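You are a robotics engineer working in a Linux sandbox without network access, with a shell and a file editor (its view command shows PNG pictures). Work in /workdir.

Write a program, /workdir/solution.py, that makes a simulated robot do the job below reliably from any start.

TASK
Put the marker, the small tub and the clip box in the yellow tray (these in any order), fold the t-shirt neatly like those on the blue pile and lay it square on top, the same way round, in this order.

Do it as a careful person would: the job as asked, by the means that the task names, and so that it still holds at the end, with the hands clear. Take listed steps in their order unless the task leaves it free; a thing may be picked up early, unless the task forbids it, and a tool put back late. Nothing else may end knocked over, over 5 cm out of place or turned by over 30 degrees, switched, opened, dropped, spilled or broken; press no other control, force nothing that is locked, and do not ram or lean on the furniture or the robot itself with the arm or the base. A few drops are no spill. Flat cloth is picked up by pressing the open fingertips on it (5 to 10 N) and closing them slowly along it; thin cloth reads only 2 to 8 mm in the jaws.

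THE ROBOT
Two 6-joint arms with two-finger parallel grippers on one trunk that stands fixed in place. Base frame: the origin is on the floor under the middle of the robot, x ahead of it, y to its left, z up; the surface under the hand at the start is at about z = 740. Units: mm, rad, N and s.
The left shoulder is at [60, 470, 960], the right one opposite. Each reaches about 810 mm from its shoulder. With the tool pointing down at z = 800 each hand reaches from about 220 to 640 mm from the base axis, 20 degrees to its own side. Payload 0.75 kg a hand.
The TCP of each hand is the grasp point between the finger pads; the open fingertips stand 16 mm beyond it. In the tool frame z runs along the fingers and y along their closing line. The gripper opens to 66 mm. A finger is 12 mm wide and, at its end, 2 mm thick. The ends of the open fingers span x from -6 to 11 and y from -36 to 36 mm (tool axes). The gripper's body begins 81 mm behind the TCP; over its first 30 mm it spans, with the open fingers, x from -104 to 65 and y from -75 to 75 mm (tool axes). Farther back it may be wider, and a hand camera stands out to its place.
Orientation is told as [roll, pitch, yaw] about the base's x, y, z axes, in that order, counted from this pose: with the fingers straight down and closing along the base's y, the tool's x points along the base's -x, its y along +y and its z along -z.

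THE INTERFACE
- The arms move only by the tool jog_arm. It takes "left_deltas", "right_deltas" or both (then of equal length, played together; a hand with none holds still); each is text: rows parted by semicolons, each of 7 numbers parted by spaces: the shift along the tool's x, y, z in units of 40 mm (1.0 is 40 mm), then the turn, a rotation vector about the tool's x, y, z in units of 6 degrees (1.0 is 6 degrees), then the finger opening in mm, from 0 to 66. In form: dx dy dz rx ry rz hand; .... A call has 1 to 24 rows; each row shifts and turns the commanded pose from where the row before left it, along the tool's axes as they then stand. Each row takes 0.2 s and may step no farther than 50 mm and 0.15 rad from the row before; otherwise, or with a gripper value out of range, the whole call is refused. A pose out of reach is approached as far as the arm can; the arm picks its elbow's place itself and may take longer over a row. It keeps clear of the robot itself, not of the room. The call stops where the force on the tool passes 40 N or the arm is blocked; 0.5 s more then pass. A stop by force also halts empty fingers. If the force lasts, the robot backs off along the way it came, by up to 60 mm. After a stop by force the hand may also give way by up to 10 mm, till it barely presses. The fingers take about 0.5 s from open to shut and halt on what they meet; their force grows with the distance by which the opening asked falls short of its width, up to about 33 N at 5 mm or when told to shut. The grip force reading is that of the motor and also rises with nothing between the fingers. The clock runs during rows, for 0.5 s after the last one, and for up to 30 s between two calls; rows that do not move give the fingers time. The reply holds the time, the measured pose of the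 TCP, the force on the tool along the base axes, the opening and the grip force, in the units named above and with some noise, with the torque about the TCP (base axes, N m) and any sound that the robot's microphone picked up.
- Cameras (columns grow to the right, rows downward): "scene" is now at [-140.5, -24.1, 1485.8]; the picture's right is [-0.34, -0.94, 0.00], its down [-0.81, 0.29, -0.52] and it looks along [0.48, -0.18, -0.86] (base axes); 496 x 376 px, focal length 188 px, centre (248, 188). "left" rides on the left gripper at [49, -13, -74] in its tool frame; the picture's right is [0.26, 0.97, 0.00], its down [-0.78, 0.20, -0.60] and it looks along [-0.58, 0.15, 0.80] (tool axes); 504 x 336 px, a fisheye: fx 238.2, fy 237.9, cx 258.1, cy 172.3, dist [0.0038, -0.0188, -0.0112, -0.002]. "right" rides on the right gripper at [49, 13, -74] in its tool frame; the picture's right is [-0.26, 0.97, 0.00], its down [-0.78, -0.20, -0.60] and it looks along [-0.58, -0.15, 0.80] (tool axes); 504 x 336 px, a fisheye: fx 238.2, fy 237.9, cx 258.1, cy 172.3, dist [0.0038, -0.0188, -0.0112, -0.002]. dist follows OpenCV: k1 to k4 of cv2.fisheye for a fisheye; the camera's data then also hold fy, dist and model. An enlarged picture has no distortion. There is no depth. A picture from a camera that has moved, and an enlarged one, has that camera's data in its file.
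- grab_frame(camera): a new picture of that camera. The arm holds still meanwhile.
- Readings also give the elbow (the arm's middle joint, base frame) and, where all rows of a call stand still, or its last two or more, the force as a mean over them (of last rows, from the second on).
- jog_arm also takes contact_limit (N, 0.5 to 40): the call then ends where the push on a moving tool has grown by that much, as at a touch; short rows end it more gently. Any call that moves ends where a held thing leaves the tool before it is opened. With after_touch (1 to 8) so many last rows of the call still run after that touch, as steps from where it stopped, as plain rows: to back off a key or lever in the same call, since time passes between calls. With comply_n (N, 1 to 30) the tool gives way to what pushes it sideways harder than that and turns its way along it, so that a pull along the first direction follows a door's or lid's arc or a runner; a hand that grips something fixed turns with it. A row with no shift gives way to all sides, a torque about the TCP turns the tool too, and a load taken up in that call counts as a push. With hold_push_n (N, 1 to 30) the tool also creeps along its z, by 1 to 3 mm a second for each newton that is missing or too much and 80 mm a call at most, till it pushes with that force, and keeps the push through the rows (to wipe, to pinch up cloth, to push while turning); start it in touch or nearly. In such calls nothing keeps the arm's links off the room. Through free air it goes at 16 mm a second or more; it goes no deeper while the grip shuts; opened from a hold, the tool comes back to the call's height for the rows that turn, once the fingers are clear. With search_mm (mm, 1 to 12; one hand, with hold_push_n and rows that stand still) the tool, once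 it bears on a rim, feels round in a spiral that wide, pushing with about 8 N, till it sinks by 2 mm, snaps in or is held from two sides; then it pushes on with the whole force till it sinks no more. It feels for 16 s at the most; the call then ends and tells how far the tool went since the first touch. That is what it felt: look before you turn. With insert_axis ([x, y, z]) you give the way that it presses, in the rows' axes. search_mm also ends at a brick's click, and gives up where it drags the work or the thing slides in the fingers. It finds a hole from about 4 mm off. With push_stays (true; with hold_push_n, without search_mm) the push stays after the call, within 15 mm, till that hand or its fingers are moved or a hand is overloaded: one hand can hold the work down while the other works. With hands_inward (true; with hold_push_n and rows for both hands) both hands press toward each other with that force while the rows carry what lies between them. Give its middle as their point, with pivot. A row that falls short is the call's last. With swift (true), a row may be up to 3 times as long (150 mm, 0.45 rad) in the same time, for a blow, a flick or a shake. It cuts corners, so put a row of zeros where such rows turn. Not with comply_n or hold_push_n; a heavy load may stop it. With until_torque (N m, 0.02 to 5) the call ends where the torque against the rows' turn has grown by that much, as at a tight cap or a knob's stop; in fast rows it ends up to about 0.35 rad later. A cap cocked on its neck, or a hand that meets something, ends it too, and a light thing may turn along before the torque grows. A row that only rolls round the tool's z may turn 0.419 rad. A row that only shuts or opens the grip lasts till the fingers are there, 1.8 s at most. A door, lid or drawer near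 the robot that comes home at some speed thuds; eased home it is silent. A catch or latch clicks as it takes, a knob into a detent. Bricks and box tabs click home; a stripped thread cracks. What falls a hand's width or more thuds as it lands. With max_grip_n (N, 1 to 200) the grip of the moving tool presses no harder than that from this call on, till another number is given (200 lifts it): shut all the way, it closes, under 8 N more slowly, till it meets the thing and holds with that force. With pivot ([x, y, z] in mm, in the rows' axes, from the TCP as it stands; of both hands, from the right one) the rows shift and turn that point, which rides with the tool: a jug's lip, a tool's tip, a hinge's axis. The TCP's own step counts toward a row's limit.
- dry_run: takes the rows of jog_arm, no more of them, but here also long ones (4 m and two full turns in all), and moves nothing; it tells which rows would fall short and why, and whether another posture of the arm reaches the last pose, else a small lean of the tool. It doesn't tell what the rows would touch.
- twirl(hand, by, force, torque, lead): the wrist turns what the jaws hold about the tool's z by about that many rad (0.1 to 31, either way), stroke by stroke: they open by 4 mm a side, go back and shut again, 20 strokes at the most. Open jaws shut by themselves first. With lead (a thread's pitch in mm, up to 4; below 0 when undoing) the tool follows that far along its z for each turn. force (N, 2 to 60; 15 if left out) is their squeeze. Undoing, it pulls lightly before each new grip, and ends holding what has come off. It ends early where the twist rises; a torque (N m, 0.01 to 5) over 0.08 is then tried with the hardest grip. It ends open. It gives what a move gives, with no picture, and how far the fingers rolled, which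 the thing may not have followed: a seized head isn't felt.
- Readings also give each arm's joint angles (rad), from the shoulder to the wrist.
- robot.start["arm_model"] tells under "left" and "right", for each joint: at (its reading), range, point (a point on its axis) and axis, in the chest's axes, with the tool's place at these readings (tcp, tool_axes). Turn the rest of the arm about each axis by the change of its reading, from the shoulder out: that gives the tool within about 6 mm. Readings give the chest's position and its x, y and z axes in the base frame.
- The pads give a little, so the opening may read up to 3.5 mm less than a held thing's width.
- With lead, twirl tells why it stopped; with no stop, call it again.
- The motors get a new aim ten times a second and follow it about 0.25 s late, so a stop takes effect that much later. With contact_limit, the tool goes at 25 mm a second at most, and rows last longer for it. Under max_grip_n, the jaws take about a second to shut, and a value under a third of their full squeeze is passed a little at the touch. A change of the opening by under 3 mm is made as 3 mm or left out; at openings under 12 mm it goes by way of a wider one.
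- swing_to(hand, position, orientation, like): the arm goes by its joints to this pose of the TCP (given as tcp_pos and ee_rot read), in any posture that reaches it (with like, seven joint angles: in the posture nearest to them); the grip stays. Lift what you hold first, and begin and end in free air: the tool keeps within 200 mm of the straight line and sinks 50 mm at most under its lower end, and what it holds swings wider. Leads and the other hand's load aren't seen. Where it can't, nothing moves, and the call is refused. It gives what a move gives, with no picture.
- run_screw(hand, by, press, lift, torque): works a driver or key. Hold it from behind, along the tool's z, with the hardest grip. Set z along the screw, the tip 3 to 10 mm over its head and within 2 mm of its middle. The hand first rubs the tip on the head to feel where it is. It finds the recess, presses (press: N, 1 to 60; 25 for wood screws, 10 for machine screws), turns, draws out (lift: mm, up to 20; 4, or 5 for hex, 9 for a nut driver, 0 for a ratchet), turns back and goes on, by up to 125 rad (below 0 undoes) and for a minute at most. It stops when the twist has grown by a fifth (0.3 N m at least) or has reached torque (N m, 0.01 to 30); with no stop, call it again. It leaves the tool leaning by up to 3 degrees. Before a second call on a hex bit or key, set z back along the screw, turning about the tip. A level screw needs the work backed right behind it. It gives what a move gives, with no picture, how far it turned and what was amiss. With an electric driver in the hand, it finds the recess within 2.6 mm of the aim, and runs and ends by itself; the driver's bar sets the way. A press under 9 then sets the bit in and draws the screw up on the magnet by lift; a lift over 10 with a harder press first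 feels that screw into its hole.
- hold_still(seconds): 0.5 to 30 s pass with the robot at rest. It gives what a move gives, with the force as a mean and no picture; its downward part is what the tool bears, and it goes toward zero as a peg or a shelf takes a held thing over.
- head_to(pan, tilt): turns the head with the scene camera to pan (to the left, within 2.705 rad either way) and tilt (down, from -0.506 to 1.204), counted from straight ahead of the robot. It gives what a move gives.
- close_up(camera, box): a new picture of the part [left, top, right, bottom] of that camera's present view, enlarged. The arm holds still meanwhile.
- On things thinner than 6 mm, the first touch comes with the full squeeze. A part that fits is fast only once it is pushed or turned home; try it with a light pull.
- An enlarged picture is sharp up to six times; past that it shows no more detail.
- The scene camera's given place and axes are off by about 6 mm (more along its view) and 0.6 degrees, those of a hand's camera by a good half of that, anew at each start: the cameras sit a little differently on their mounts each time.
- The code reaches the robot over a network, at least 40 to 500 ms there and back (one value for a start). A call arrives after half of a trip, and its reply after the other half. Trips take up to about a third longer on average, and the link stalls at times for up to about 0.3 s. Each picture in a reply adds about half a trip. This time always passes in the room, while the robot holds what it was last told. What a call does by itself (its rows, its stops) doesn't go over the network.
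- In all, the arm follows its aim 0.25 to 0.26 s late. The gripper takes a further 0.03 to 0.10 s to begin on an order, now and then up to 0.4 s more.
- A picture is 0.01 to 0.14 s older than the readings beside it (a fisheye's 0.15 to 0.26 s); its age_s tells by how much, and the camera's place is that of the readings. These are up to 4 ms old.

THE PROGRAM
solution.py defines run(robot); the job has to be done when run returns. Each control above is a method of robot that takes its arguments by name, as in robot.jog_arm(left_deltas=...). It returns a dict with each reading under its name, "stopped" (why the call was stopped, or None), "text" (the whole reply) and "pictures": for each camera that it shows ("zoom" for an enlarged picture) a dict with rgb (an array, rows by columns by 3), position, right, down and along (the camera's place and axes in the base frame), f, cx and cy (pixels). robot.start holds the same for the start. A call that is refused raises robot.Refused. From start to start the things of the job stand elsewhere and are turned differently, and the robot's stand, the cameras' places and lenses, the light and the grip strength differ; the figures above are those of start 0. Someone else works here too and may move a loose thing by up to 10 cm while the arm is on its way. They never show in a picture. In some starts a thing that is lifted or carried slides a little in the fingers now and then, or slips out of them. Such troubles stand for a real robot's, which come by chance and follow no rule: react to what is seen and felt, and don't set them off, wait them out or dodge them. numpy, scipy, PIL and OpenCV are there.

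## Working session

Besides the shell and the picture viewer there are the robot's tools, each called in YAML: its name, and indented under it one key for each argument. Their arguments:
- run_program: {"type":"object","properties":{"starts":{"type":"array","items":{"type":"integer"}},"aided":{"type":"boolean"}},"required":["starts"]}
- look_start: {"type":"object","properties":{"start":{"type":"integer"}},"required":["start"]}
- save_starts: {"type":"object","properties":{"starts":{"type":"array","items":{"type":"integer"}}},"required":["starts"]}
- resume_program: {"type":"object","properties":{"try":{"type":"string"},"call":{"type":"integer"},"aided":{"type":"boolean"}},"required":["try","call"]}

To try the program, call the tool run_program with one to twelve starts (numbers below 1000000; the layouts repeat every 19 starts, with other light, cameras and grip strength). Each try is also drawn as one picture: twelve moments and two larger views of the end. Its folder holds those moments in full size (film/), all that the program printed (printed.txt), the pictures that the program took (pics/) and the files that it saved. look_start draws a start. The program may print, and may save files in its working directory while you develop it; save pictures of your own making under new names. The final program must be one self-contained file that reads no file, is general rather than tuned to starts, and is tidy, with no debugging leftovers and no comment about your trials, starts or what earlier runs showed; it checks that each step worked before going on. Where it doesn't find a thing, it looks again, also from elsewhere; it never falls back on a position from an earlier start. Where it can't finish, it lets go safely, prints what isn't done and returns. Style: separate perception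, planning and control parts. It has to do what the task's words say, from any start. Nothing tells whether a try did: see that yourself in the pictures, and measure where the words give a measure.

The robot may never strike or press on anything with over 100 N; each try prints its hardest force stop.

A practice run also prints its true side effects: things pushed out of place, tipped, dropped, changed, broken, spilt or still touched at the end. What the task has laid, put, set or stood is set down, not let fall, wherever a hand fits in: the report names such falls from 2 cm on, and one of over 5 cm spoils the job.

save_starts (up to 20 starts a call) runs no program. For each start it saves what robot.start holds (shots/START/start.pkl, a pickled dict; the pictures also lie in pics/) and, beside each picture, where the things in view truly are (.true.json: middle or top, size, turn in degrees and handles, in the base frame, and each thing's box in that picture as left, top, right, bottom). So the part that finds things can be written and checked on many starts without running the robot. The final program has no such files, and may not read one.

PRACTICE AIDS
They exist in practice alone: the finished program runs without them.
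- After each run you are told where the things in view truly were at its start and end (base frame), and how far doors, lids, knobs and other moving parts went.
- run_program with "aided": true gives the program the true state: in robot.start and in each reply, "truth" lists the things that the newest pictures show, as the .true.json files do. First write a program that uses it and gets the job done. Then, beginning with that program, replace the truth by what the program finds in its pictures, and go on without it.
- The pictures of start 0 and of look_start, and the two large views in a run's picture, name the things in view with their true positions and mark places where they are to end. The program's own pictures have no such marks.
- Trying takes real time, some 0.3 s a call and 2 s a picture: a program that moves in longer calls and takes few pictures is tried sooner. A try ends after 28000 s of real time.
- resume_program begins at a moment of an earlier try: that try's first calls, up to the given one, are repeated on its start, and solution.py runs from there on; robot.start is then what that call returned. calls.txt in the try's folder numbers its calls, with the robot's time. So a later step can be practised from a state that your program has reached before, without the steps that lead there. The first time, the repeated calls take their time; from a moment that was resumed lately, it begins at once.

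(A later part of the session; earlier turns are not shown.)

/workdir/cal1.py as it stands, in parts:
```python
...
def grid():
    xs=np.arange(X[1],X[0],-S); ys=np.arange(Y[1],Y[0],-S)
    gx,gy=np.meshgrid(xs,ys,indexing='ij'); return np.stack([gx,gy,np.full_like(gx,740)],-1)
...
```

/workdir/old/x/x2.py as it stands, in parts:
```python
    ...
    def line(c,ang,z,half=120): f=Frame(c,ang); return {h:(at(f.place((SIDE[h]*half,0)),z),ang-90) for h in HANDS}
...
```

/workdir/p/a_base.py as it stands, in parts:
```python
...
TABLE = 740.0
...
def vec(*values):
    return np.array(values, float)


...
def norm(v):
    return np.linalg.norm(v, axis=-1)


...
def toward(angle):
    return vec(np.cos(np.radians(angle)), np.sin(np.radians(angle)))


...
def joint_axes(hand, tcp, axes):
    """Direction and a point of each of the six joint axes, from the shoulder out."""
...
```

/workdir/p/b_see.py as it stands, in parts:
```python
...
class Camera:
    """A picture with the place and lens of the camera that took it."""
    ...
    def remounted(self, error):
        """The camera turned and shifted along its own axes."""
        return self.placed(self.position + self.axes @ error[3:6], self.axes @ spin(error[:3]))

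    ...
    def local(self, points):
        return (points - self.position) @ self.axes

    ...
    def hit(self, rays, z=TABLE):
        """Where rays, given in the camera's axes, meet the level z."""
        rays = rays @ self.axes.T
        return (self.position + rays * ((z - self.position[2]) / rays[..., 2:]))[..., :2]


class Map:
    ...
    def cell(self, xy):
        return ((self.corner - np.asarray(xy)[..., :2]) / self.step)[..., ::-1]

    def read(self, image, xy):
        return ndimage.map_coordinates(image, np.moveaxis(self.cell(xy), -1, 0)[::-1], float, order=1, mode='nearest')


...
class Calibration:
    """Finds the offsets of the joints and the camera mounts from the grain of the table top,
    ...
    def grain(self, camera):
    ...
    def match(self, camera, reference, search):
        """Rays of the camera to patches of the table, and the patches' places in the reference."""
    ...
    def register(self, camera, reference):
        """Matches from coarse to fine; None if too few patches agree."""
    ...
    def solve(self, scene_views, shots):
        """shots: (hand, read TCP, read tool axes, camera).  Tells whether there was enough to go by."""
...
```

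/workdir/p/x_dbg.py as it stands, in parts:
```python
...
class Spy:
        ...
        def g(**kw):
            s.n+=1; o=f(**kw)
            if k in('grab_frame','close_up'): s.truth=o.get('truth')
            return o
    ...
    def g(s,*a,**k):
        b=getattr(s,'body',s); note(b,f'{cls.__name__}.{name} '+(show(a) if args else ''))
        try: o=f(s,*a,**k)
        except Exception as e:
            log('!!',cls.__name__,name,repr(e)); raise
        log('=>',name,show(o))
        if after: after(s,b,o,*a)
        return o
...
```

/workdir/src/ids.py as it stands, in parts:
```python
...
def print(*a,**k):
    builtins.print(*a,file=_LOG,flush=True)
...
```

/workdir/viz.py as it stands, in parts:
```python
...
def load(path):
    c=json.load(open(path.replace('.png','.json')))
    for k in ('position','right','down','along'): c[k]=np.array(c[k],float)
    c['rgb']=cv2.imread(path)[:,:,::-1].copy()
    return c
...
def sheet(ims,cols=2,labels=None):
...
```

```bash
cd /workdir; sed -n 110,203p p/b_see.py; cat runs/023_start13/log.txt | cut -c1-220 | tail -34
```

```text
class Calibration:
    """Finds the offsets of the joints and the camera mounts from the grain of the table top,
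    which the hands' cameras and the scene camera see alike."""

    PATCH = 22
    SCENE_SPREAD = [0.4] * 3 + [4.5] * 3
    ARM_SPREAD = [1, 1, 1, 3, 3, 3] + [10, 10, 3] + [0.25] * 3 + [2.5] * 3

    def __init__(self):
        self.scene = np.zeros(6)
        self.arm = {hand: np.zeros(9) for hand in HANDS}
        self.mount = {hand: np.zeros(6) for hand in HANDS}
        self.grid = Map((TABLE_FRONT + 10, 900), (-985, 510), 1.5)

    def tool_error(self, hand, tcp, axes):
        return arm_error(joint_axes(hand, tcp, axes), self.arm[hand])

    def grain(self, camera):
        brightness = np.log(camera.rgb[..., :2].mean(-1, dtype=np.float32) + 10)
        bare = cv2.erode(is_table(camera.rgb).astype(np.float32), np.ones((7, 7)))
        both, covered = self.grid.sample(camera, np.dstack([brightness, bare]))
        weight = (covered & (both[..., 1] > 0.9)).astype(np.float32)
        if camera.fisheye is not None:
            weight *= norm(self.grid.xy - camera.position[:2]) < 2 * (camera.position[2] - TABLE)
        fine, coarse = (cv2.GaussianBlur(both[..., 0] * weight, (0, 0), sigma)
                        / (cv2.GaussianBlur(weight, (0, 0), sigma) + 1e-4) for sigma in (1.3, 6))
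        return np.clip(fine - coarse, -0.03, 0.03) * weight, weight

    def match(self, camera, reference, search):
        """Rays of the camera to patches of the table, and the patches' places in the reference."""
        grain, weight = self.grain(camera)
        half, margin = self.PATCH, self.PATCH + search
        usable = cv2.blur(weight * reference[1], (2 * half, 2 * half)) > 0.8
        rays, places = [], []
        for row in range(margin, grain.shape[0] - margin, half):
            for col in range(margin, grain.shape[1] - margin, half):
                if not usable[row, col]:
                    continue
                score = cv2.matchTemplate(reference[0][row - margin:row + margin, col - margin:col + margin],
                                          grain[row - half:row + half, col - half:col + half], cv2.TM_CCOEFF_NORMED)
                _, best, _, (u, v) = cv2.minMaxLoc(score)
                if best > 0.35 and 0 < u < 2 * search and 0 < v < 2 * search:
                    fine = [(a - c) / (2 * (a - 2 * b + c) - 1e-9) for a, b, c in (score[v, u - 1:u + 2], score[v - 1:v + 2, u])]
                    rays.append(camera.local(at(self.grid.xy[row, col])))
                    places.append(self.grid.place(vec(col + u, row + v) - search + fine))
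        return np.array(rays), np.array(places)

    def register(self, camera, reference):
        """Matches from coarse to fine; None if too few patches agree."""
        error = np.zeros(6)
        for search, tolerances in ((30, (10, 3, 1.5)), (8, (1.5,)), (4, (1.5,))):
            rays, places = self.match(camera.remounted(error), reference, search)
            if len(rays) < 10:
                return None
            for tolerance in tolerances:
                error = least_squares(lambda e: np.r_[(camera.remounted(e).hit(rays) - places).ravel(), e[:3] / 5, e[3:] / 15],
                                      error, loss='cauchy', f_scale=tolerance).x
        agree = norm(camera.remounted(error).hit(rays) - places) < 2.5
        return (rays[agree], places[agree]) if agree.sum() >= max(20, 0.7 * len(agree)) else None

    def solve(self, scene_views, shots):
        """shots: (hand, read TCP, read tool axes, camera).  Tells whether there was enough to go by."""
        reference = np.zeros((2,) + self.grid.xy.shape[:2], np.float32)
        for view in scene_views:
            seen = np.array(self.grain(view))
            reference = np.where(seen[1] > 0, seen, reference)
        scene, pairs = scene_views[0], []
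        for hand, tcp, axes, camera in shots:
            found = self.register(camera, reference)
            if found:
                scene_rays = scene.local(np.c_[found[1], np.full(len(found[1]), TABLE)])
                pairs.append((hand, joint_axes(hand, tcp, axes), camera, found[0], scene_rays))
        if any(sum(pair[0] == hand for pair in pairs) < 3 for hand in HANDS):
            return False
        spread = vec(*self.SCENE_SPREAD, *self.ARM_SPREAD, *self.ARM_SPREAD)
        usual = {hand: vec(450, 300 * SIDE[hand], 800) for hand in HANDS}

        def misfit(values):
            self.scene = values[:6]
            self.arm = {LEFT: values[6:15], RIGHT: values[21:30]}
            self.mount = {LEFT: values[15:21], RIGHT: values[30:36]}
            true_scene, out = scene.remounted(self.scene), [values / spread]
            for hand, joints, camera, rays, scene_rays in pairs:
                true = camera.remounted(self.mount[hand]).carried(*arm_error(joints, self.arm[hand]))
                out.append((true.hit(rays) - true_scene.hit(scene_rays)).ravel() / 2.5)
            for hand, tcp in usual.items():
                matrix, shift = self.tool_error(hand, tcp, TOOL_DOWN)
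                out.append((matrix @ tcp + shift - tcp) * vec(0.3, 0.3, 1.5))
            return np.concatenate(out)

        misfit(least_squares(misfit, np.zeros(len(spread)), loss='soft_l1', x_scale=spread, ftol=1e-4).x)
        return True

## Body.calibrate () call 0 t 0.0 real 0
  #9 t=11.1 r=10 n=5 {'swift': True} L[346. 402. 984.] e[-4.  2. -1.] a[0. 1. 0.] F[-3.  1. -2.] w65.9 R[ 345. -402.  980.] e[-5. -2. -5.] a[-0.  1. -0.] F[-4. -1. -2.] w65.9 
  #10 t=12.2 r=11 n=2 {} L[346. 402. 984.] e[-4.  2. -1.] a[0. 1. 0.] F[-3.  1. -2.] w65.9 R[ 346. -400.  980.] e[-4. -0. -5.] a[-0.  1.  0.] F[-4. -2. -1.] w65.9 
  #13 t=14.0 r=15 n=3 {'swift': True} L[548. 303. 985.] e[-2.  3. -0.] a[ 0.  1. -0.] F[-6.  2. -2.] w65.9 R[ 547. -303.  982.] e[-3. -3. -3.] a[-0.  1.  0.] F[-7. -2. -2.] w65.9 
  #14 t=15.1 r=16 n=2 {} L[551. 302. 985.] e[1. 2. 0.] a[ 0.  1. -0.] F[-9.  2. -3.] w65.9 R[ 549. -302.  983.] e[-1. -2. -2.] a[-0.  1.  0.] F[-8. -3. -3.] w65.9 
  #17 t=17.5 r=19 n=5 {'swift': True} L[550. 301. 980.] e[ 0.  1. -5.] a[0. 1. 1.] F[-5.  2. -2.] w65.9 R[ 549. -301.  983.] e[-1. -1. -2.] a[-0.  1. -0.] F[ 0. -0.  1.] w65.9 
  #18 t=18.6 r=20 n=2 {} L[550. 302. 981.] e[-0.  2. -4.] a[1. 1. 0.] F[-5.  1. -2.] w65.9 R[ 549. -301.  982.] e[-1. -1. -3.] a[-0.  1. -0.] F[0. 0. 1.] w65.9 
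  #21 t=20.3 r=23 n=2 {'swift': True} L[571. 172. 964.] e[  1.   2. -21.] a[2. 3. 0.] F[ 8. -4.  1.] w65.9 R[ 569. -171.  962.] e[ -1.  -1. -23.] a[-1.  2. -0.] F[8. 5. 2.] w65.9 
  #22 t=21.4 r=24 n=2 {} L[571. 172. 964.] e[  1.   2. -21.] a[1. 3. 0.] F[ 8. -5.  1.] w65.9 R[ 569. -171.  962.] e[ -1.  -1. -23.] a[-1.  2. -0.] F[7. 5. 1.] w65.9 
  #25 t=23.4 r=27 n=4 {'swift': True} L[336. 150. 972.] e[  6.   0. -13.] a[ 1.  1. -0.] F[ 4. -5.  0.] w65.9 R[ 333. -149.  971.] e[  3.   1. -14.] a[-1.  1.  0.] F[3. 6. 0.] w65.9 
  #26 t=24.5 r=28 n=2 {} L[334. 151. 972.] e[  4.   1. -13.] a[ 2.  1. -0.] F[ 4. -5.  0.] w65.9 R[ 332. -150.  971.] e[  2.   0. -14.] a[-2.  1.  0.] F[4. 4. 1.] w65.9 
  #29 t=26.4 r=30 n=3 {'swift': True} L[448. 299. 937.] e[-2. -1. -3.] a[ 0.  1. -1.] F[-7.  3. -1.] w65.9 R[ 446. -299.  937.] e[-4.  1. -3.] a[-0.  1.  0.] F[-6. -3. -2.] w65.9 
  #30 t=27.5 r=31 n=2 {} L[448. 299. 937.] e[-2. -1. -3.] a[ 0.  1. -0.] F[-6.  2. -1.] w65.9 R[ 446. -299.  937.] e[-4.  1. -3.] a[-0.  1.  0.] F[-6. -2. -1.] w65.9 
  #33 t=29.4 r=34 n=3 {'swift': True} L[646. 402. 963.] e[-4.  2. -2.] a[1. 2. 0.] F[-9.  0. -1.] w65.9 R[ 645. -398.  961.] e[-5.  2. -4.] a[-0.  1. -0.] F[-7. -2. -3.] w65.9 
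  #34 t=30.5 r=35 n=2 {} L[648. 402. 963.] e[-2.  2. -2.] a[0. 1. 0.] F[-8.  1. -2.] w65.9 R[ 646. -398.  962.] e[-4.  2. -3.] a[-0.  1. -0.] F[-8. -1. -1.] w65.9 
  #37 t=37.3 r=50 n=4 {'swift': True} L[354. 401. 940.] e[ 4.  1. -5.] a[0. 1. 0.] F[4. 0. 0.] w65.9 R[ 355. -400.  937.] e[ 5.  0. -8.] a[-0.  1.  0.] F[ 4.  0. -0.] w65.9 
  #38 t=38.4 r=50 n=2 {} L[350. 400. 939.] e[ 0.  0. -6.] a[0. 1. 0.] F[ 5. -1. -1.] w65.9 R[ 351. -400.  937.] e[ 1.  0. -8.] a[-0.  1.  0.] F[6. 2. 0.] w65.9 
  #41 t=40.4 r=53 n=3 {'swift': True} L[545. 304. 944.] e[-5.  4. -1.] a[ 0.  1. -0.] F[-6.  1. -2.] w65.9 R[ 548. -302.  943.] e[-2. -2. -2.] a[-0.  1.  1.] F[-7. -2. -2.] w65.9 
  #42 t=41.5 r=53 n=2 {} L[548. 303. 944.] e[-2.  3. -1.] a[ 0.  1. -0.] F[-7.  2. -1.] w65.9 R[ 550. -301.  943.] e[ 0. -1. -2.] a[-0.  1.  0.] F[-7. -2. -2.] w65.9 
  #45 t=43.7 r=56 n=5 {'swift': True} L[548. 302. 944.] e[-2.  2. -1.] a[0. 1. 1.] F[-2.  2.  1.] w65.9 R[ 551. -301.  943.] e[ 1. -1. -2.] a[-0.  1. -1.] F[-2. -1.  1.] w65.9 
  #46 t=44.8 r=57 n=2 {} L[548. 302. 944.] e[-2.  2. -1.] a[0. 1. 0.] F[-2.  1.  1.] w65.9 R[ 550. -301.  943.] e[ 0. -1. -2.] a[-0.  1. -0.] F[-1. -1. -0.] w65.9 
  #49 t=46.5 r=59 n=2 {'swift': True} L[568. 172. 923.] e[ -2.   2. -22.] a[ 2.  3. -0.] F[ 7. -4.  0.] w65.9 R[ 569. -173.  923.] e[ -1.  -3. -22.] a[-2.  3.  0.] F[9. 5. 1.] w65.9 
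  #50 t=47.6 r=60 n=2 {} L[569. 171. 923.] e[ -1.   1. -22.] a[ 1.  3. -0.] F[ 7. -5.  0.] w65.9 R[ 569. -173.  923.] e[ -1.  -3. -22.] a[-1.  3.  0.] F[8. 4. 0.] w65.9 
  #53 t=49.6 r=63 n=4 {'swift': True} L[332. 151. 933.] e[  2.   1. -12.] a[ 1.  1. -0.] F[ 3. -4.  0.] w65.9 R[ 334. -150.  932.] e[  4.  -0. -13.] a[-1.  1.  0.] F[ 4.  5. -0.] w65.9 
  #54 t=50.7 r=64 n=2 {} L[331. 151. 933.] e[  1.   1. -12.] a[1. 1. 0.] F[ 3. -5.  0.] w65.9 R[ 331. -151.  932.] e[  1.  -1. -13.] a[-2.  1.  0.] F[ 4.  4. -1.] w65.9 
  #57 t=52.5 r=66 n=3 {'swift': True} L[446. 298. 899.] e[-4. -2. -1.] a[-0.  1. -0.] F[-6.  3. -0.] w65.9 R[ 444. -299.  899.] e[-6.  1. -1.] a[0. 1. 1.] F[-6. -3. -2.] w65.9 
  #58 t=53.6 r=67 n=2 {} L[447. 299. 899.] e[-3. -1. -1.] a[ 0.  1. -0.] F[-5.  1. -1.] w65.9 R[ 446. -300.  898.] e[-4.  0. -2.] a[-0.  1.  0.] F[-6. -2. -0.] w65.9 
  #61 t=55.5 r=70 n=3 {'swift': True} L[645. 399. 923.] e[-5. -1. -2.] a[ 1.  2. -0.] F[-7.  1. -0.] w65.9 R[ 644. -400.  923.] e[-6.  0. -2.] a[-0.  2. -0.] F[-8. -1. -2.] w65.9 
  #62 t=56.6 r=70 n=2 {} L[647. 399. 924.] e[-3. -1. -1.] a[ 0.  1. -0.] F[-6.  1.  0.] w65.9 R[ 645. -400.  923.] e[-5.  0. -2.] a[-0.  1. -0.] F[-7.  0. -1.] w65.9 
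!! Body calibrate Failure('the cameras do not agree on where the table is')
## Folding.put_down () call 64 t 56.6 real 91
=> put_down None
  #65 t=67.6 r=95 n=3 {'swift': True} L[345. 479. 975.] e[ 5. -1. -5.] a[-0.  1.  0.] F[6. 1. 1.] w65.9 R[ 341. -479.  975.] e[ 1.  1. -5.] a[ 0.  1. -0.] F[ 5. -0.  1.] w65.9 
END 95
```

```bash
cd /workdir; ls runs/023_start13/pics | grep png | tr '\n' ' '; echo; ls runs/023_start0/pics | grep png | tail -16| tr '\n' ' '; python3 - <<'E'
import cv2,glob
from viz import sheet
f=sorted(glob.glob('runs/023_start13/pics/*.png')); g=sorted(glob.glob('runs/021_start13/pics/*.png')); h=sorted(glob.glob('runs/023_start0/pics/*left.png'))
F=f[4:10:1]+g[4:10]+h[-6:]
cv2.imwrite('tmp/a.png',sheet([cv2.resize(cv2.imread(x),(336,240)) for x in F],6,[x.split('/')[1][:3]+x[-14:-4] for x in F]))
E
```

```text
000_left.png 000_right.png 000_scene.png 005_scene.png 006_zoom.png 007_zoom.png 008_zoom.png 009_zoom.png 012_left.png 013_right.png 017_left.png 018_right.png 021_left.png 022_right.png 026_left.png 027_right.png 030_left.png 031_right.png 035_left.png 036_right.png 039_left.png 040_right.png 044_left.png 045_right.png 048_left.png 049_right.png 053_left.png 054_right.png 057_left.png 058_right.png 062_left.png 063_right.png 066_left.png 067_right.png 071_left.png 072_right.png 
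069_left.png 071_left.png 076_zoom.png 085_zoom.png 088_left.png 093_left.png 096_left.png 101_left.png 106_left.png 110_left.png 112_left.png 116_left.png 121_left.png 124_left.png 126_left.png 128_left.png 
```

View /workdir/tmp/a.png

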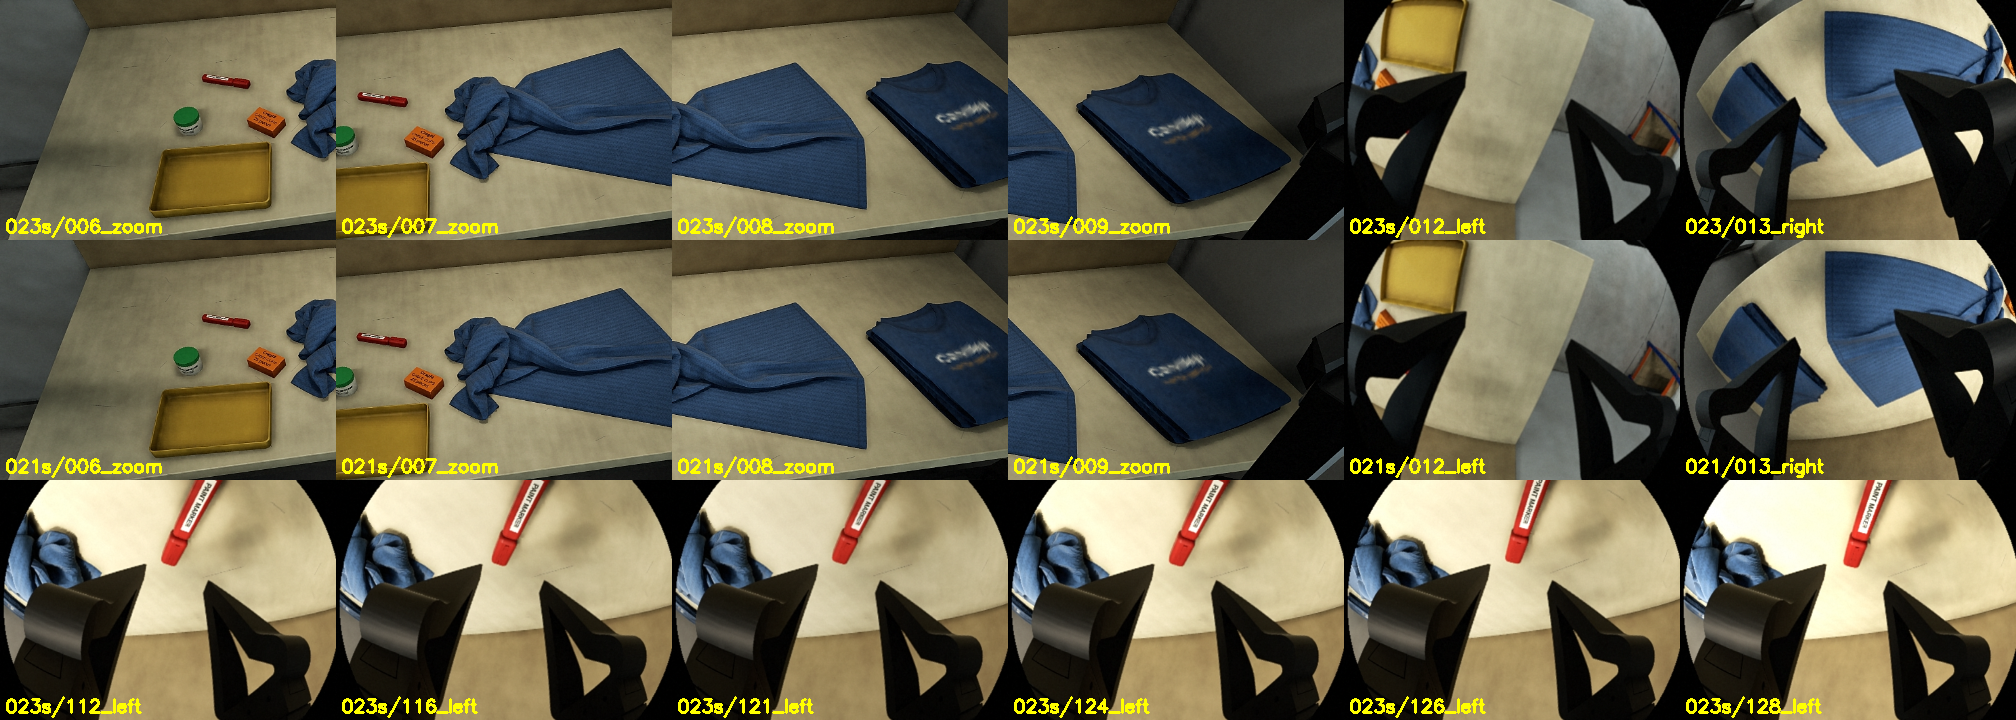

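```bash
cd /workdir; cat > tmp/t_cal.py <<'E'
import sys; sys.path.insert(0,'.')
from meas import *
def data(d):
    fs=sorted(glob.glob(d+'/pics/*.png')); fs=[f for f in fs if '000_' not in f]
    views=[Camera(load(f)) for f in fs if 'zoom' in f][:4]; shots=[]
    for f in fs[5:]:
        if 'zoom' in f: break
        shots.append((f,Camera(load(f))))
    return views,shots
if __name__=='__main__':
  for d in sys.argv[1:]:
    views,shots=data(d); C=Calibration()
    ref=np.zeros((2,)+C.grid.xy.shape[:2],np.float32)
    for v in views:
        s=np.array(C.grain(v)); ref=np.where(s[1]>0,s,ref)
    out={'left':[],'right':[]}
    for f,c in shots:
        n=len(C.match(c,ref,30)[0]); r=C.register(c,ref); w=C.grain(c)[1]
        out['left' if 'left' in f else 'right'].append(f"{int((w*ref[1]).sum()/22**2)}/{n}/{len(r[0]) if r else '-'}")
    print(d,*[f'\n   {k[0]} '+' '.join(v) for k,v in out.items()])
E
python3 tmp/t_cal.py runs/023_start{13,2,3,4,6,7} & python3 tmp/t_cal.py runs/023_start{0,9,10,11,12,16} > tmp/o.txt; wait; cat tmp/o.txt
```

```text
runs/023_start13 
   l 146/72/94 136/70/88 184/104/116 147/83/94 190/83/104 158/85/105 104/55/68 135/70/85 125/61/76 165/93/103 138/82/85 143/66/75 140/83/92 93/49/61 
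   r 133/26/- 122/29/- 146/34/- 117/28/- 168/31/28 113/18/- 125/44/- 107/20/- 100/25/- 121/25/- 94/23/- 112/19/- 84/19/- 93/32/63
runs/023_start2 
   l 161/81/104 142/68/91 185/92/103 152/87/101 198/82/92 167/88/117 104/53/69 
   r 168/43/83 137/46/69 167/67/112 131/54/73 170/57/102 145/43/68 135/67/82
runs/023_start3 
   l 134/41/96 132/72/102 199/107/138 142/89/113 201/73/110 151/78/104 111/61/90 
   r 173/50/88 126/44/68 175/87/98 130/55/79 179/70/86 149/45/80 122/60/74
runs/023_start4 
   l 143/65/92 143/79/94 201/109/125 149/88/112 214/80/110 158/84/116 114/61/95 
   r 180/61/74 144/60/75 186/95/111 155/65/97 184/69/80 144/52/74 151/85/104
runs/023_start6 
   l 152/76/107 142/73/99 198/113/128 152/89/112 209/90/116 164/89/118 112/60/84 
   r 180/59/76 131/54/71 174/79/90 131/61/77 186/75/82 154/54/78 122/63/79
runs/023_start7 
   l 151/76/110 144/80/100 194/117/131 160/99/123 194/79/105 169/92/109 113/62/86 
   r 176/61/86 149/66/73 168/83/98 131/56/79 197/85/107 142/46/74 143/81/91
runs/023_start0 
   l 148/65/96 149/83/106 202/116/131 147/87/108 221/98/131 162/89/121 111/58/85 
   r 167/48/88 142/49/81 164/68/107 131/57/81 185/72/98 126/38/59 146/76/109
runs/023_start9 
   l 145/66/90 150/84/104 191/105/134 147/83/112 211/84/125 159/86/111 115/61/85 
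   r 166/41/88 138/43/80 174/63/24 132/44/75 177/61/101 126/32/65 145/70/103
runs/023_start10 
   l 148/73/109 147/81/113 190/97/133 144/86/102 193/84/114 167/93/128 109/57/80 
   r 170/56/89 125/40/62 168/76/109 132/59/79 159/58/86 154/54/82 118/50/77
runs/023_start11 
   l 139/52/75 139/72/84 192/103/125 147/84/94 212/58/112 156/69/100 111/59/74 
   r 180/47/85 113/31/53 183/50/96 138/57/83 171/59/84 156/48/91 111/51/70
runs/023_start12 
   l 150/60/111 151/81/112 199/110/123 150/90/108 198/62/116 170/89/122 114/62/92 
   r 186/60/83 113/35/56 161/78/89 122/52/74 189/82/90 164/59/82 94/45/59
runs/023_start16 
   l 126/60/79 135/69/86 189/80/137 143/82/111 209/65/119 147/80/102 106/48/74 
   r 158/24/47 126/43/79 167/66/93 133/56/84 167/43/- 136/26/83 125/57/89
```

```bash
cd /workdir; cat > tmp/t_cal2.py <<'E'
import sys; sys.path.insert(0,'tmp'); sys.path.insert(0,'.')
from t_cal import *
views,shots=data('runs/023_start13'); C=Calibration()
ref=np.zeros((2,)+C.grid.xy.shape[:2],np.float32)
for v in views:
    s=np.array(C.grain(v)); ref=np.where(s[1]>0,s,ref)
ims=[]
g8=lambda g:cv2.cvtColor(np.clip(128+g*4000,0,255).astype(np.uint8),cv2.COLOR_GRAY2BGR)
ims.append(g8(ref[0])[:,330:])
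for f,c in [s for s in shots if 'right' in s[0]][:7]:
    im=g8(C.grain(c)[0]); rays,pl=C.match(c,ref,30)
    for a,b in zip(C.grid.cell(c.hit(rays)).astype(int),C.grid.cell(pl).astype(int)): cv2.line(im,tuple(a),tuple(b),(0,0,255),1); cv2.circle(im,tuple(a),2,(0,255,0),-1)
    ims.append(im[:,330:])
cv2.imwrite('tmp/a.png',sheet(ims,3,[str(i) for i in range(8)]))
E
python3 tmp/t_cal2.py
```

```text
(no output)
```

View /workdir/tmp/a.png

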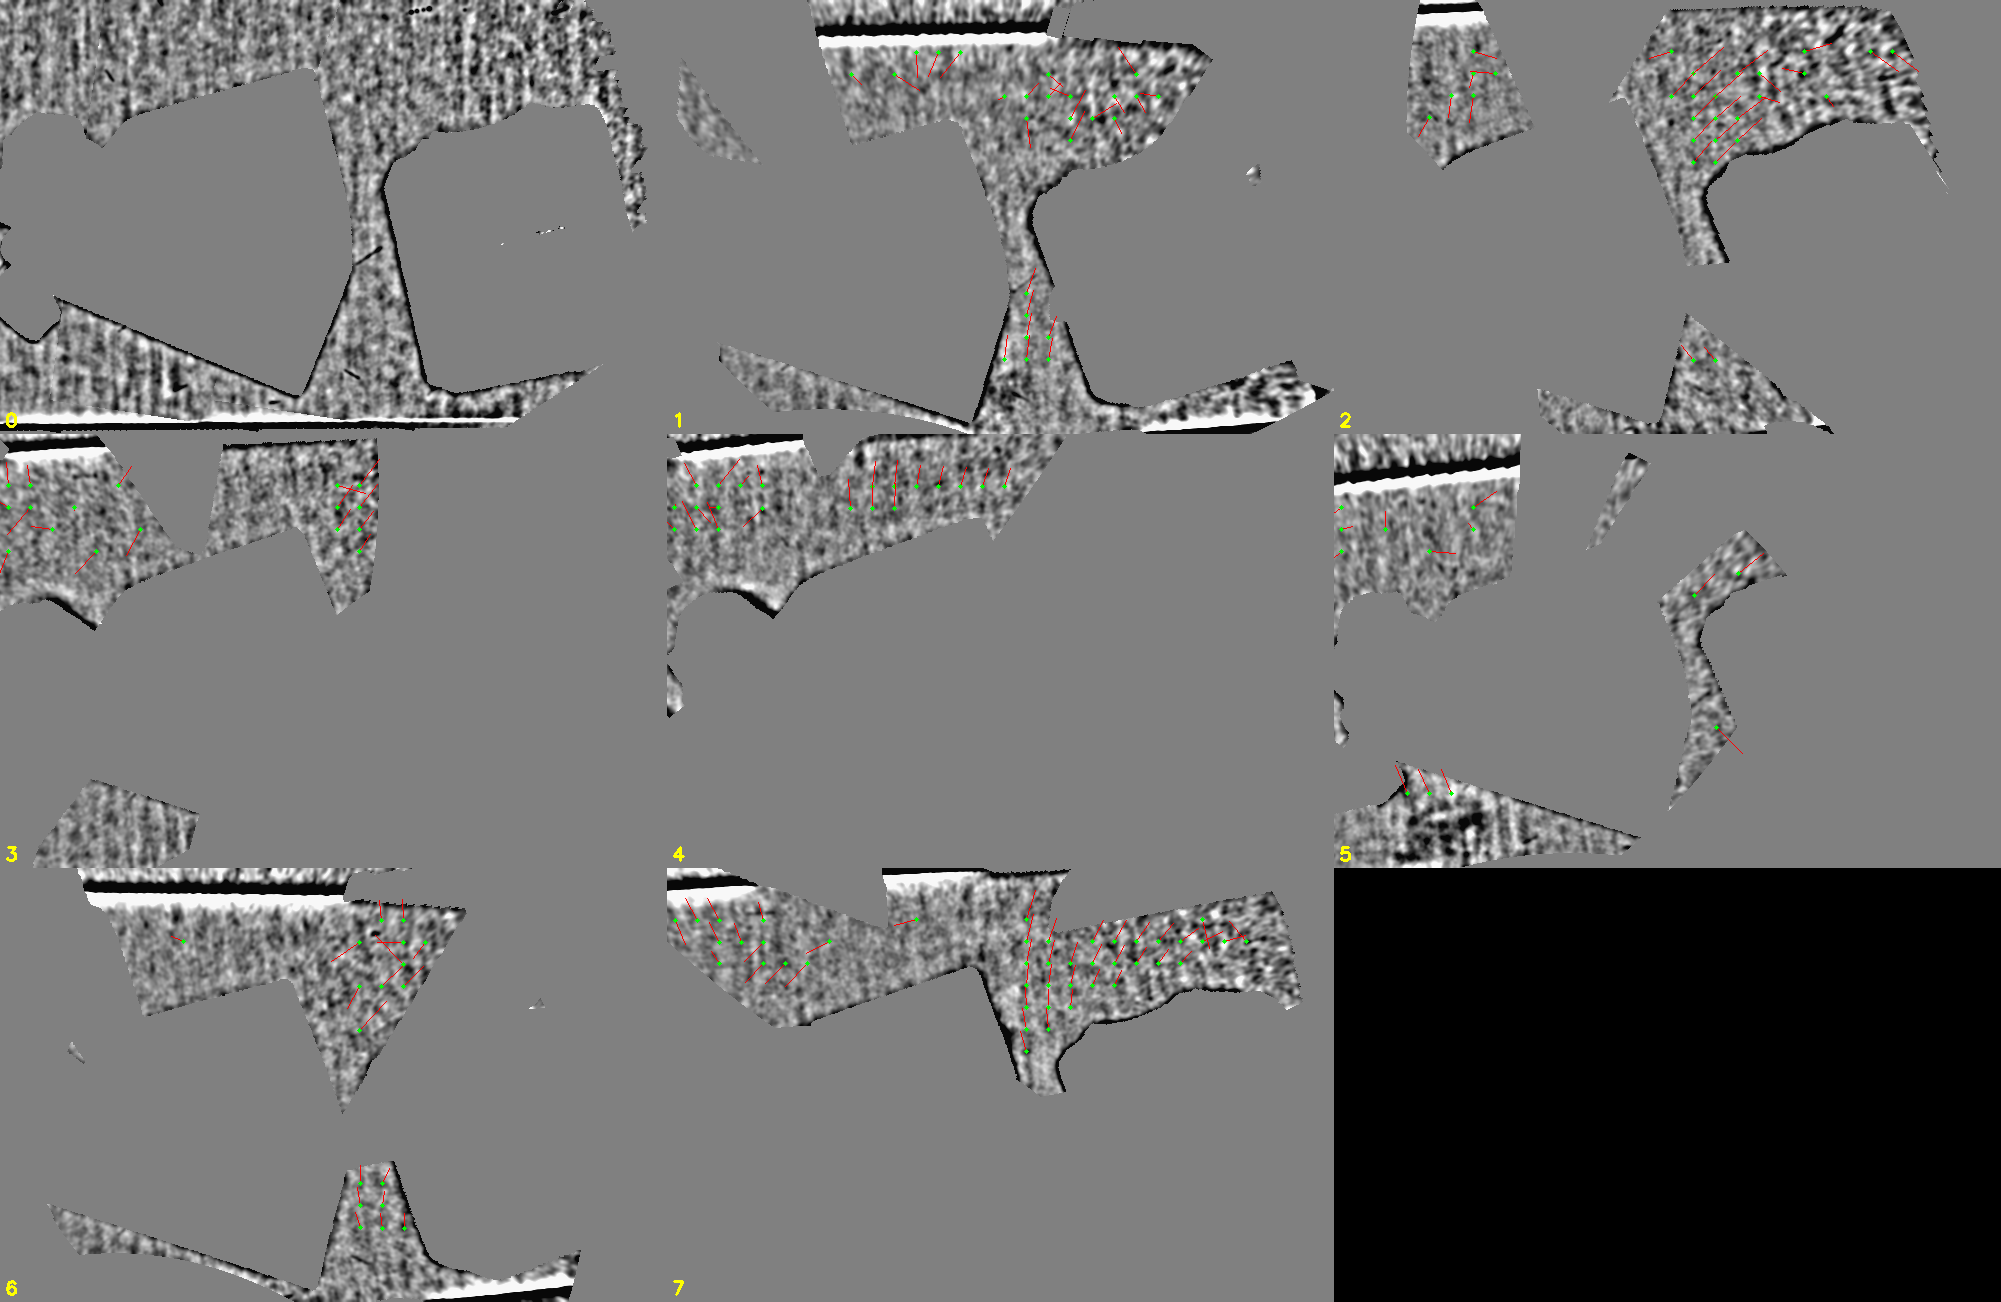

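```bash
cd /workdir; python3 - <<'E'
s=open('p/b_see.py').read()
a=s.index("    def register("); b=s.index("    def solve(")
s=s[:a]+'''    def refine(self, camera, reference, error):
        """Matches from coarse to fine; gives the camera's error and the rays and places that agree with it."""
        for search, tolerances in ((24, (10, 3, 1.5)), (8, (1.5,)), (4, (1.5,))):
            rays, places = self.match(camera.remounted(error), reference, search)
            if len(rays) < 10:
                return error, [], []
            for tolerance in tolerances:
                error = least_squares(lambda e: np.r_[(camera.remounted(e).hit(rays) - places).ravel(), e[:3] / 5, e[3:] / 15],
                                      error, loss='cauchy', f_scale=tolerance).x
        agree = norm(camera.remounted(error).hit(rays) - places) < 2.5
        agree &= agree.mean() >= 0.7
        return error, rays[agree], places[agree]

    def register(self, camera, reference, likely):
        """The best match from the likely error of the camera or, if that is poor, from others round it."""
        best = likely, [], []
        for guess in [likely] + [vec(*(6 * toward(angle)), 0, 0, 0, 0) for angle in range(0, 360, 60)]:
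            best = max(best, self.refine(camera, reference, guess), key=lambda found: len(found[1]))
            if len(best[1]) >= 45:
                break
        return best

'''+s[b:]
s=s.replace('''        scene, pairs = scene_views[0], []
''','''        scene, pairs, likely = scene_views[0], [], {hand: np.zeros(6) for hand in HANDS}
''').replace('''            found = self.register(camera, reference)
            if found:
                scene_rays = scene.local(np.c_[found[1], np.full(len(found[1]), TABLE)])
                pairs.append((hand, joint_axes(hand, tcp, axes), camera, found[0], scene_rays))
''','''            error, rays, places = self.register(camera, reference, likely[hand])
            if len(rays) >= 30:
                likely[hand] = error
                pairs.append((hand, joint_axes(hand, tcp, axes), camera, rays, scene.local(np.c_[places, np.full(len(places), TABLE)])))
''')
open('p/b_see.py','w').write(s)
s=open('tmp/t_cal.py').read()
s=s.replace("    for f,c in shots:\n","    import time; t=time.time(); E={'left':np.zeros(6),'right':np.zeros(6)}\n    for f,c in shots:\n")
a=s.index("        n=len("); b=s.index("    print(d")
s=s[:a]+"""        h='left' if 'left' in f else 'right'; e,r,p=C.register(c,ref,E[h]); out[h].append(str(len(r)))
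        if len(r)>=30: E[h]=e
"""+s[b:].replace("print(d,","print(d,round(time.time()-t),E['left'][:3].round(1),E['right'][:3].round(1),")
open('tmp/t_cal.py','w').write(s)
E
python3 tmp/t_cal.py runs/023_start{13,2,3,4,6,7} & python3 tmp/t_cal.py runs/023_start{0,9,10,11,12,16} > tmp/o.txt; wait; cat tmp/o.txt
```

```text
runs/023_start13 10 [-0.5 -0.3  0.4] [-4.  -2.6  2.5] 
   l 94 88 117 94 104 105 68 85 76 103 85 74 92 61 
   r 73 64 88 61 84 57 83 48 63 73 57 47 49 64
runs/023_start2 4 [-0.2  0.2 -1.2] [ 0.9 -2.   0.2] 
   l 104 91 103 101 92 117 69 
   r 81 69 112 73 104 68 82
runs/023_start3 4 [-2.5 -3.2  0.5] [-0.1  1.3 -1.5] 
   l 96 102 131 113 110 104 90 
   r 88 68 98 79 86 80 74
runs/023_start4 5 [-1.5 -1.8  0.5] [-3.1 -0.5  1.5] 
   l 92 94 124 112 110 116 95 
   r 74 75 110 97 80 74 104
runs/023_start6 4 [ 0.  -1.   1.1] [-1.2  1.1 -2.1] 
   l 107 99 128 112 116 118 84 
   r 76 71 91 77 84 77 79
runs/023_start7 5 [ 1.1 -0.9  0.5] [ 1.4 -0.8  0. ] 
   l 110 100 131 123 105 109 86 
   r 86 72 98 79 105 74 90
runs/023_start0 6 [-1.5  2.3  1.4] [-0.5  0.4 -3.3] 
   l 96 106 131 108 133 121 85 
   r 88 81 24 81 98 59 109
runs/023_start9 5 [ 0.9  1.6 -1.8] [1.4 1.2 3.7] 
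   l 90 104 134 112 124 111 85 
   r 88 80 104 75 101 65 102
runs/023_start10 4 [-0.4 -0.8 -3.3] [-0.2  0.6 -1.6] 
   l 109 113 63 102 114 128 80 
   r 89 62 109 79 86 82 77
runs/023_start11 6 [-0.9  4.6 -3.4] [-1.7  0.6  3.3] 
   l 75 84 124 94 114 100 74 
   r 85 53 96 83 84 91 70
runs/023_start12 5 [ 2.8 -0.5 -1.8] [ 0.2  1.  -1.4] 
   l 113 112 99 107 116 122 91 
   r 82 56 89 74 88 82 59
runs/023_start16 6 [-0.7  2.1  3.8] [-0.9  3.2 -4. ] 
   l 79 86 129 111 119 102 74 
   r 102 80 92 84 81 83 89
```

```bash
cd /workdir; ls; ls p; wc -l p/*.py; cat mk.sh
```

```text
big.py
cal0.py
cal1.py
cal2.py
cal3.py
cal4.py
cal5.py
cal6.py
fake.py
meas.py
mk.sh
mkres.py
mock.py
ms.py
multi.py
old
p
pics
pics.py
pz.py
runs
sag.py
shots
solution.py
src
start0
tcl.py
tmp
viz.py
a_base.py
b1_things.py
b2_cloth.py
b_see.py
c1_things.py
c2_shirt.py
c_plan.py
d_ctl.py
e_steps.py
x_dbg.py
x_probe.py
x_var.py
  138 p/a_base.py
   59 p/b1_things.py
   84 p/b2_cloth.py
  212 p/b_see.py
   73 p/c1_things.py
  109 p/c2_shirt.py
  108 p/c_plan.py
  234 p/d_ctl.py
  388 p/e_steps.py
   87 p/x_dbg.py
   33 p/x_probe.py
   35 p/x_var.py
 1560 total
#!/bin/bash
cd /workdir/p; cat "$@" > ../solution.py; python3 -c "import ast;ast.parse(open('../solution.py').read())"
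```

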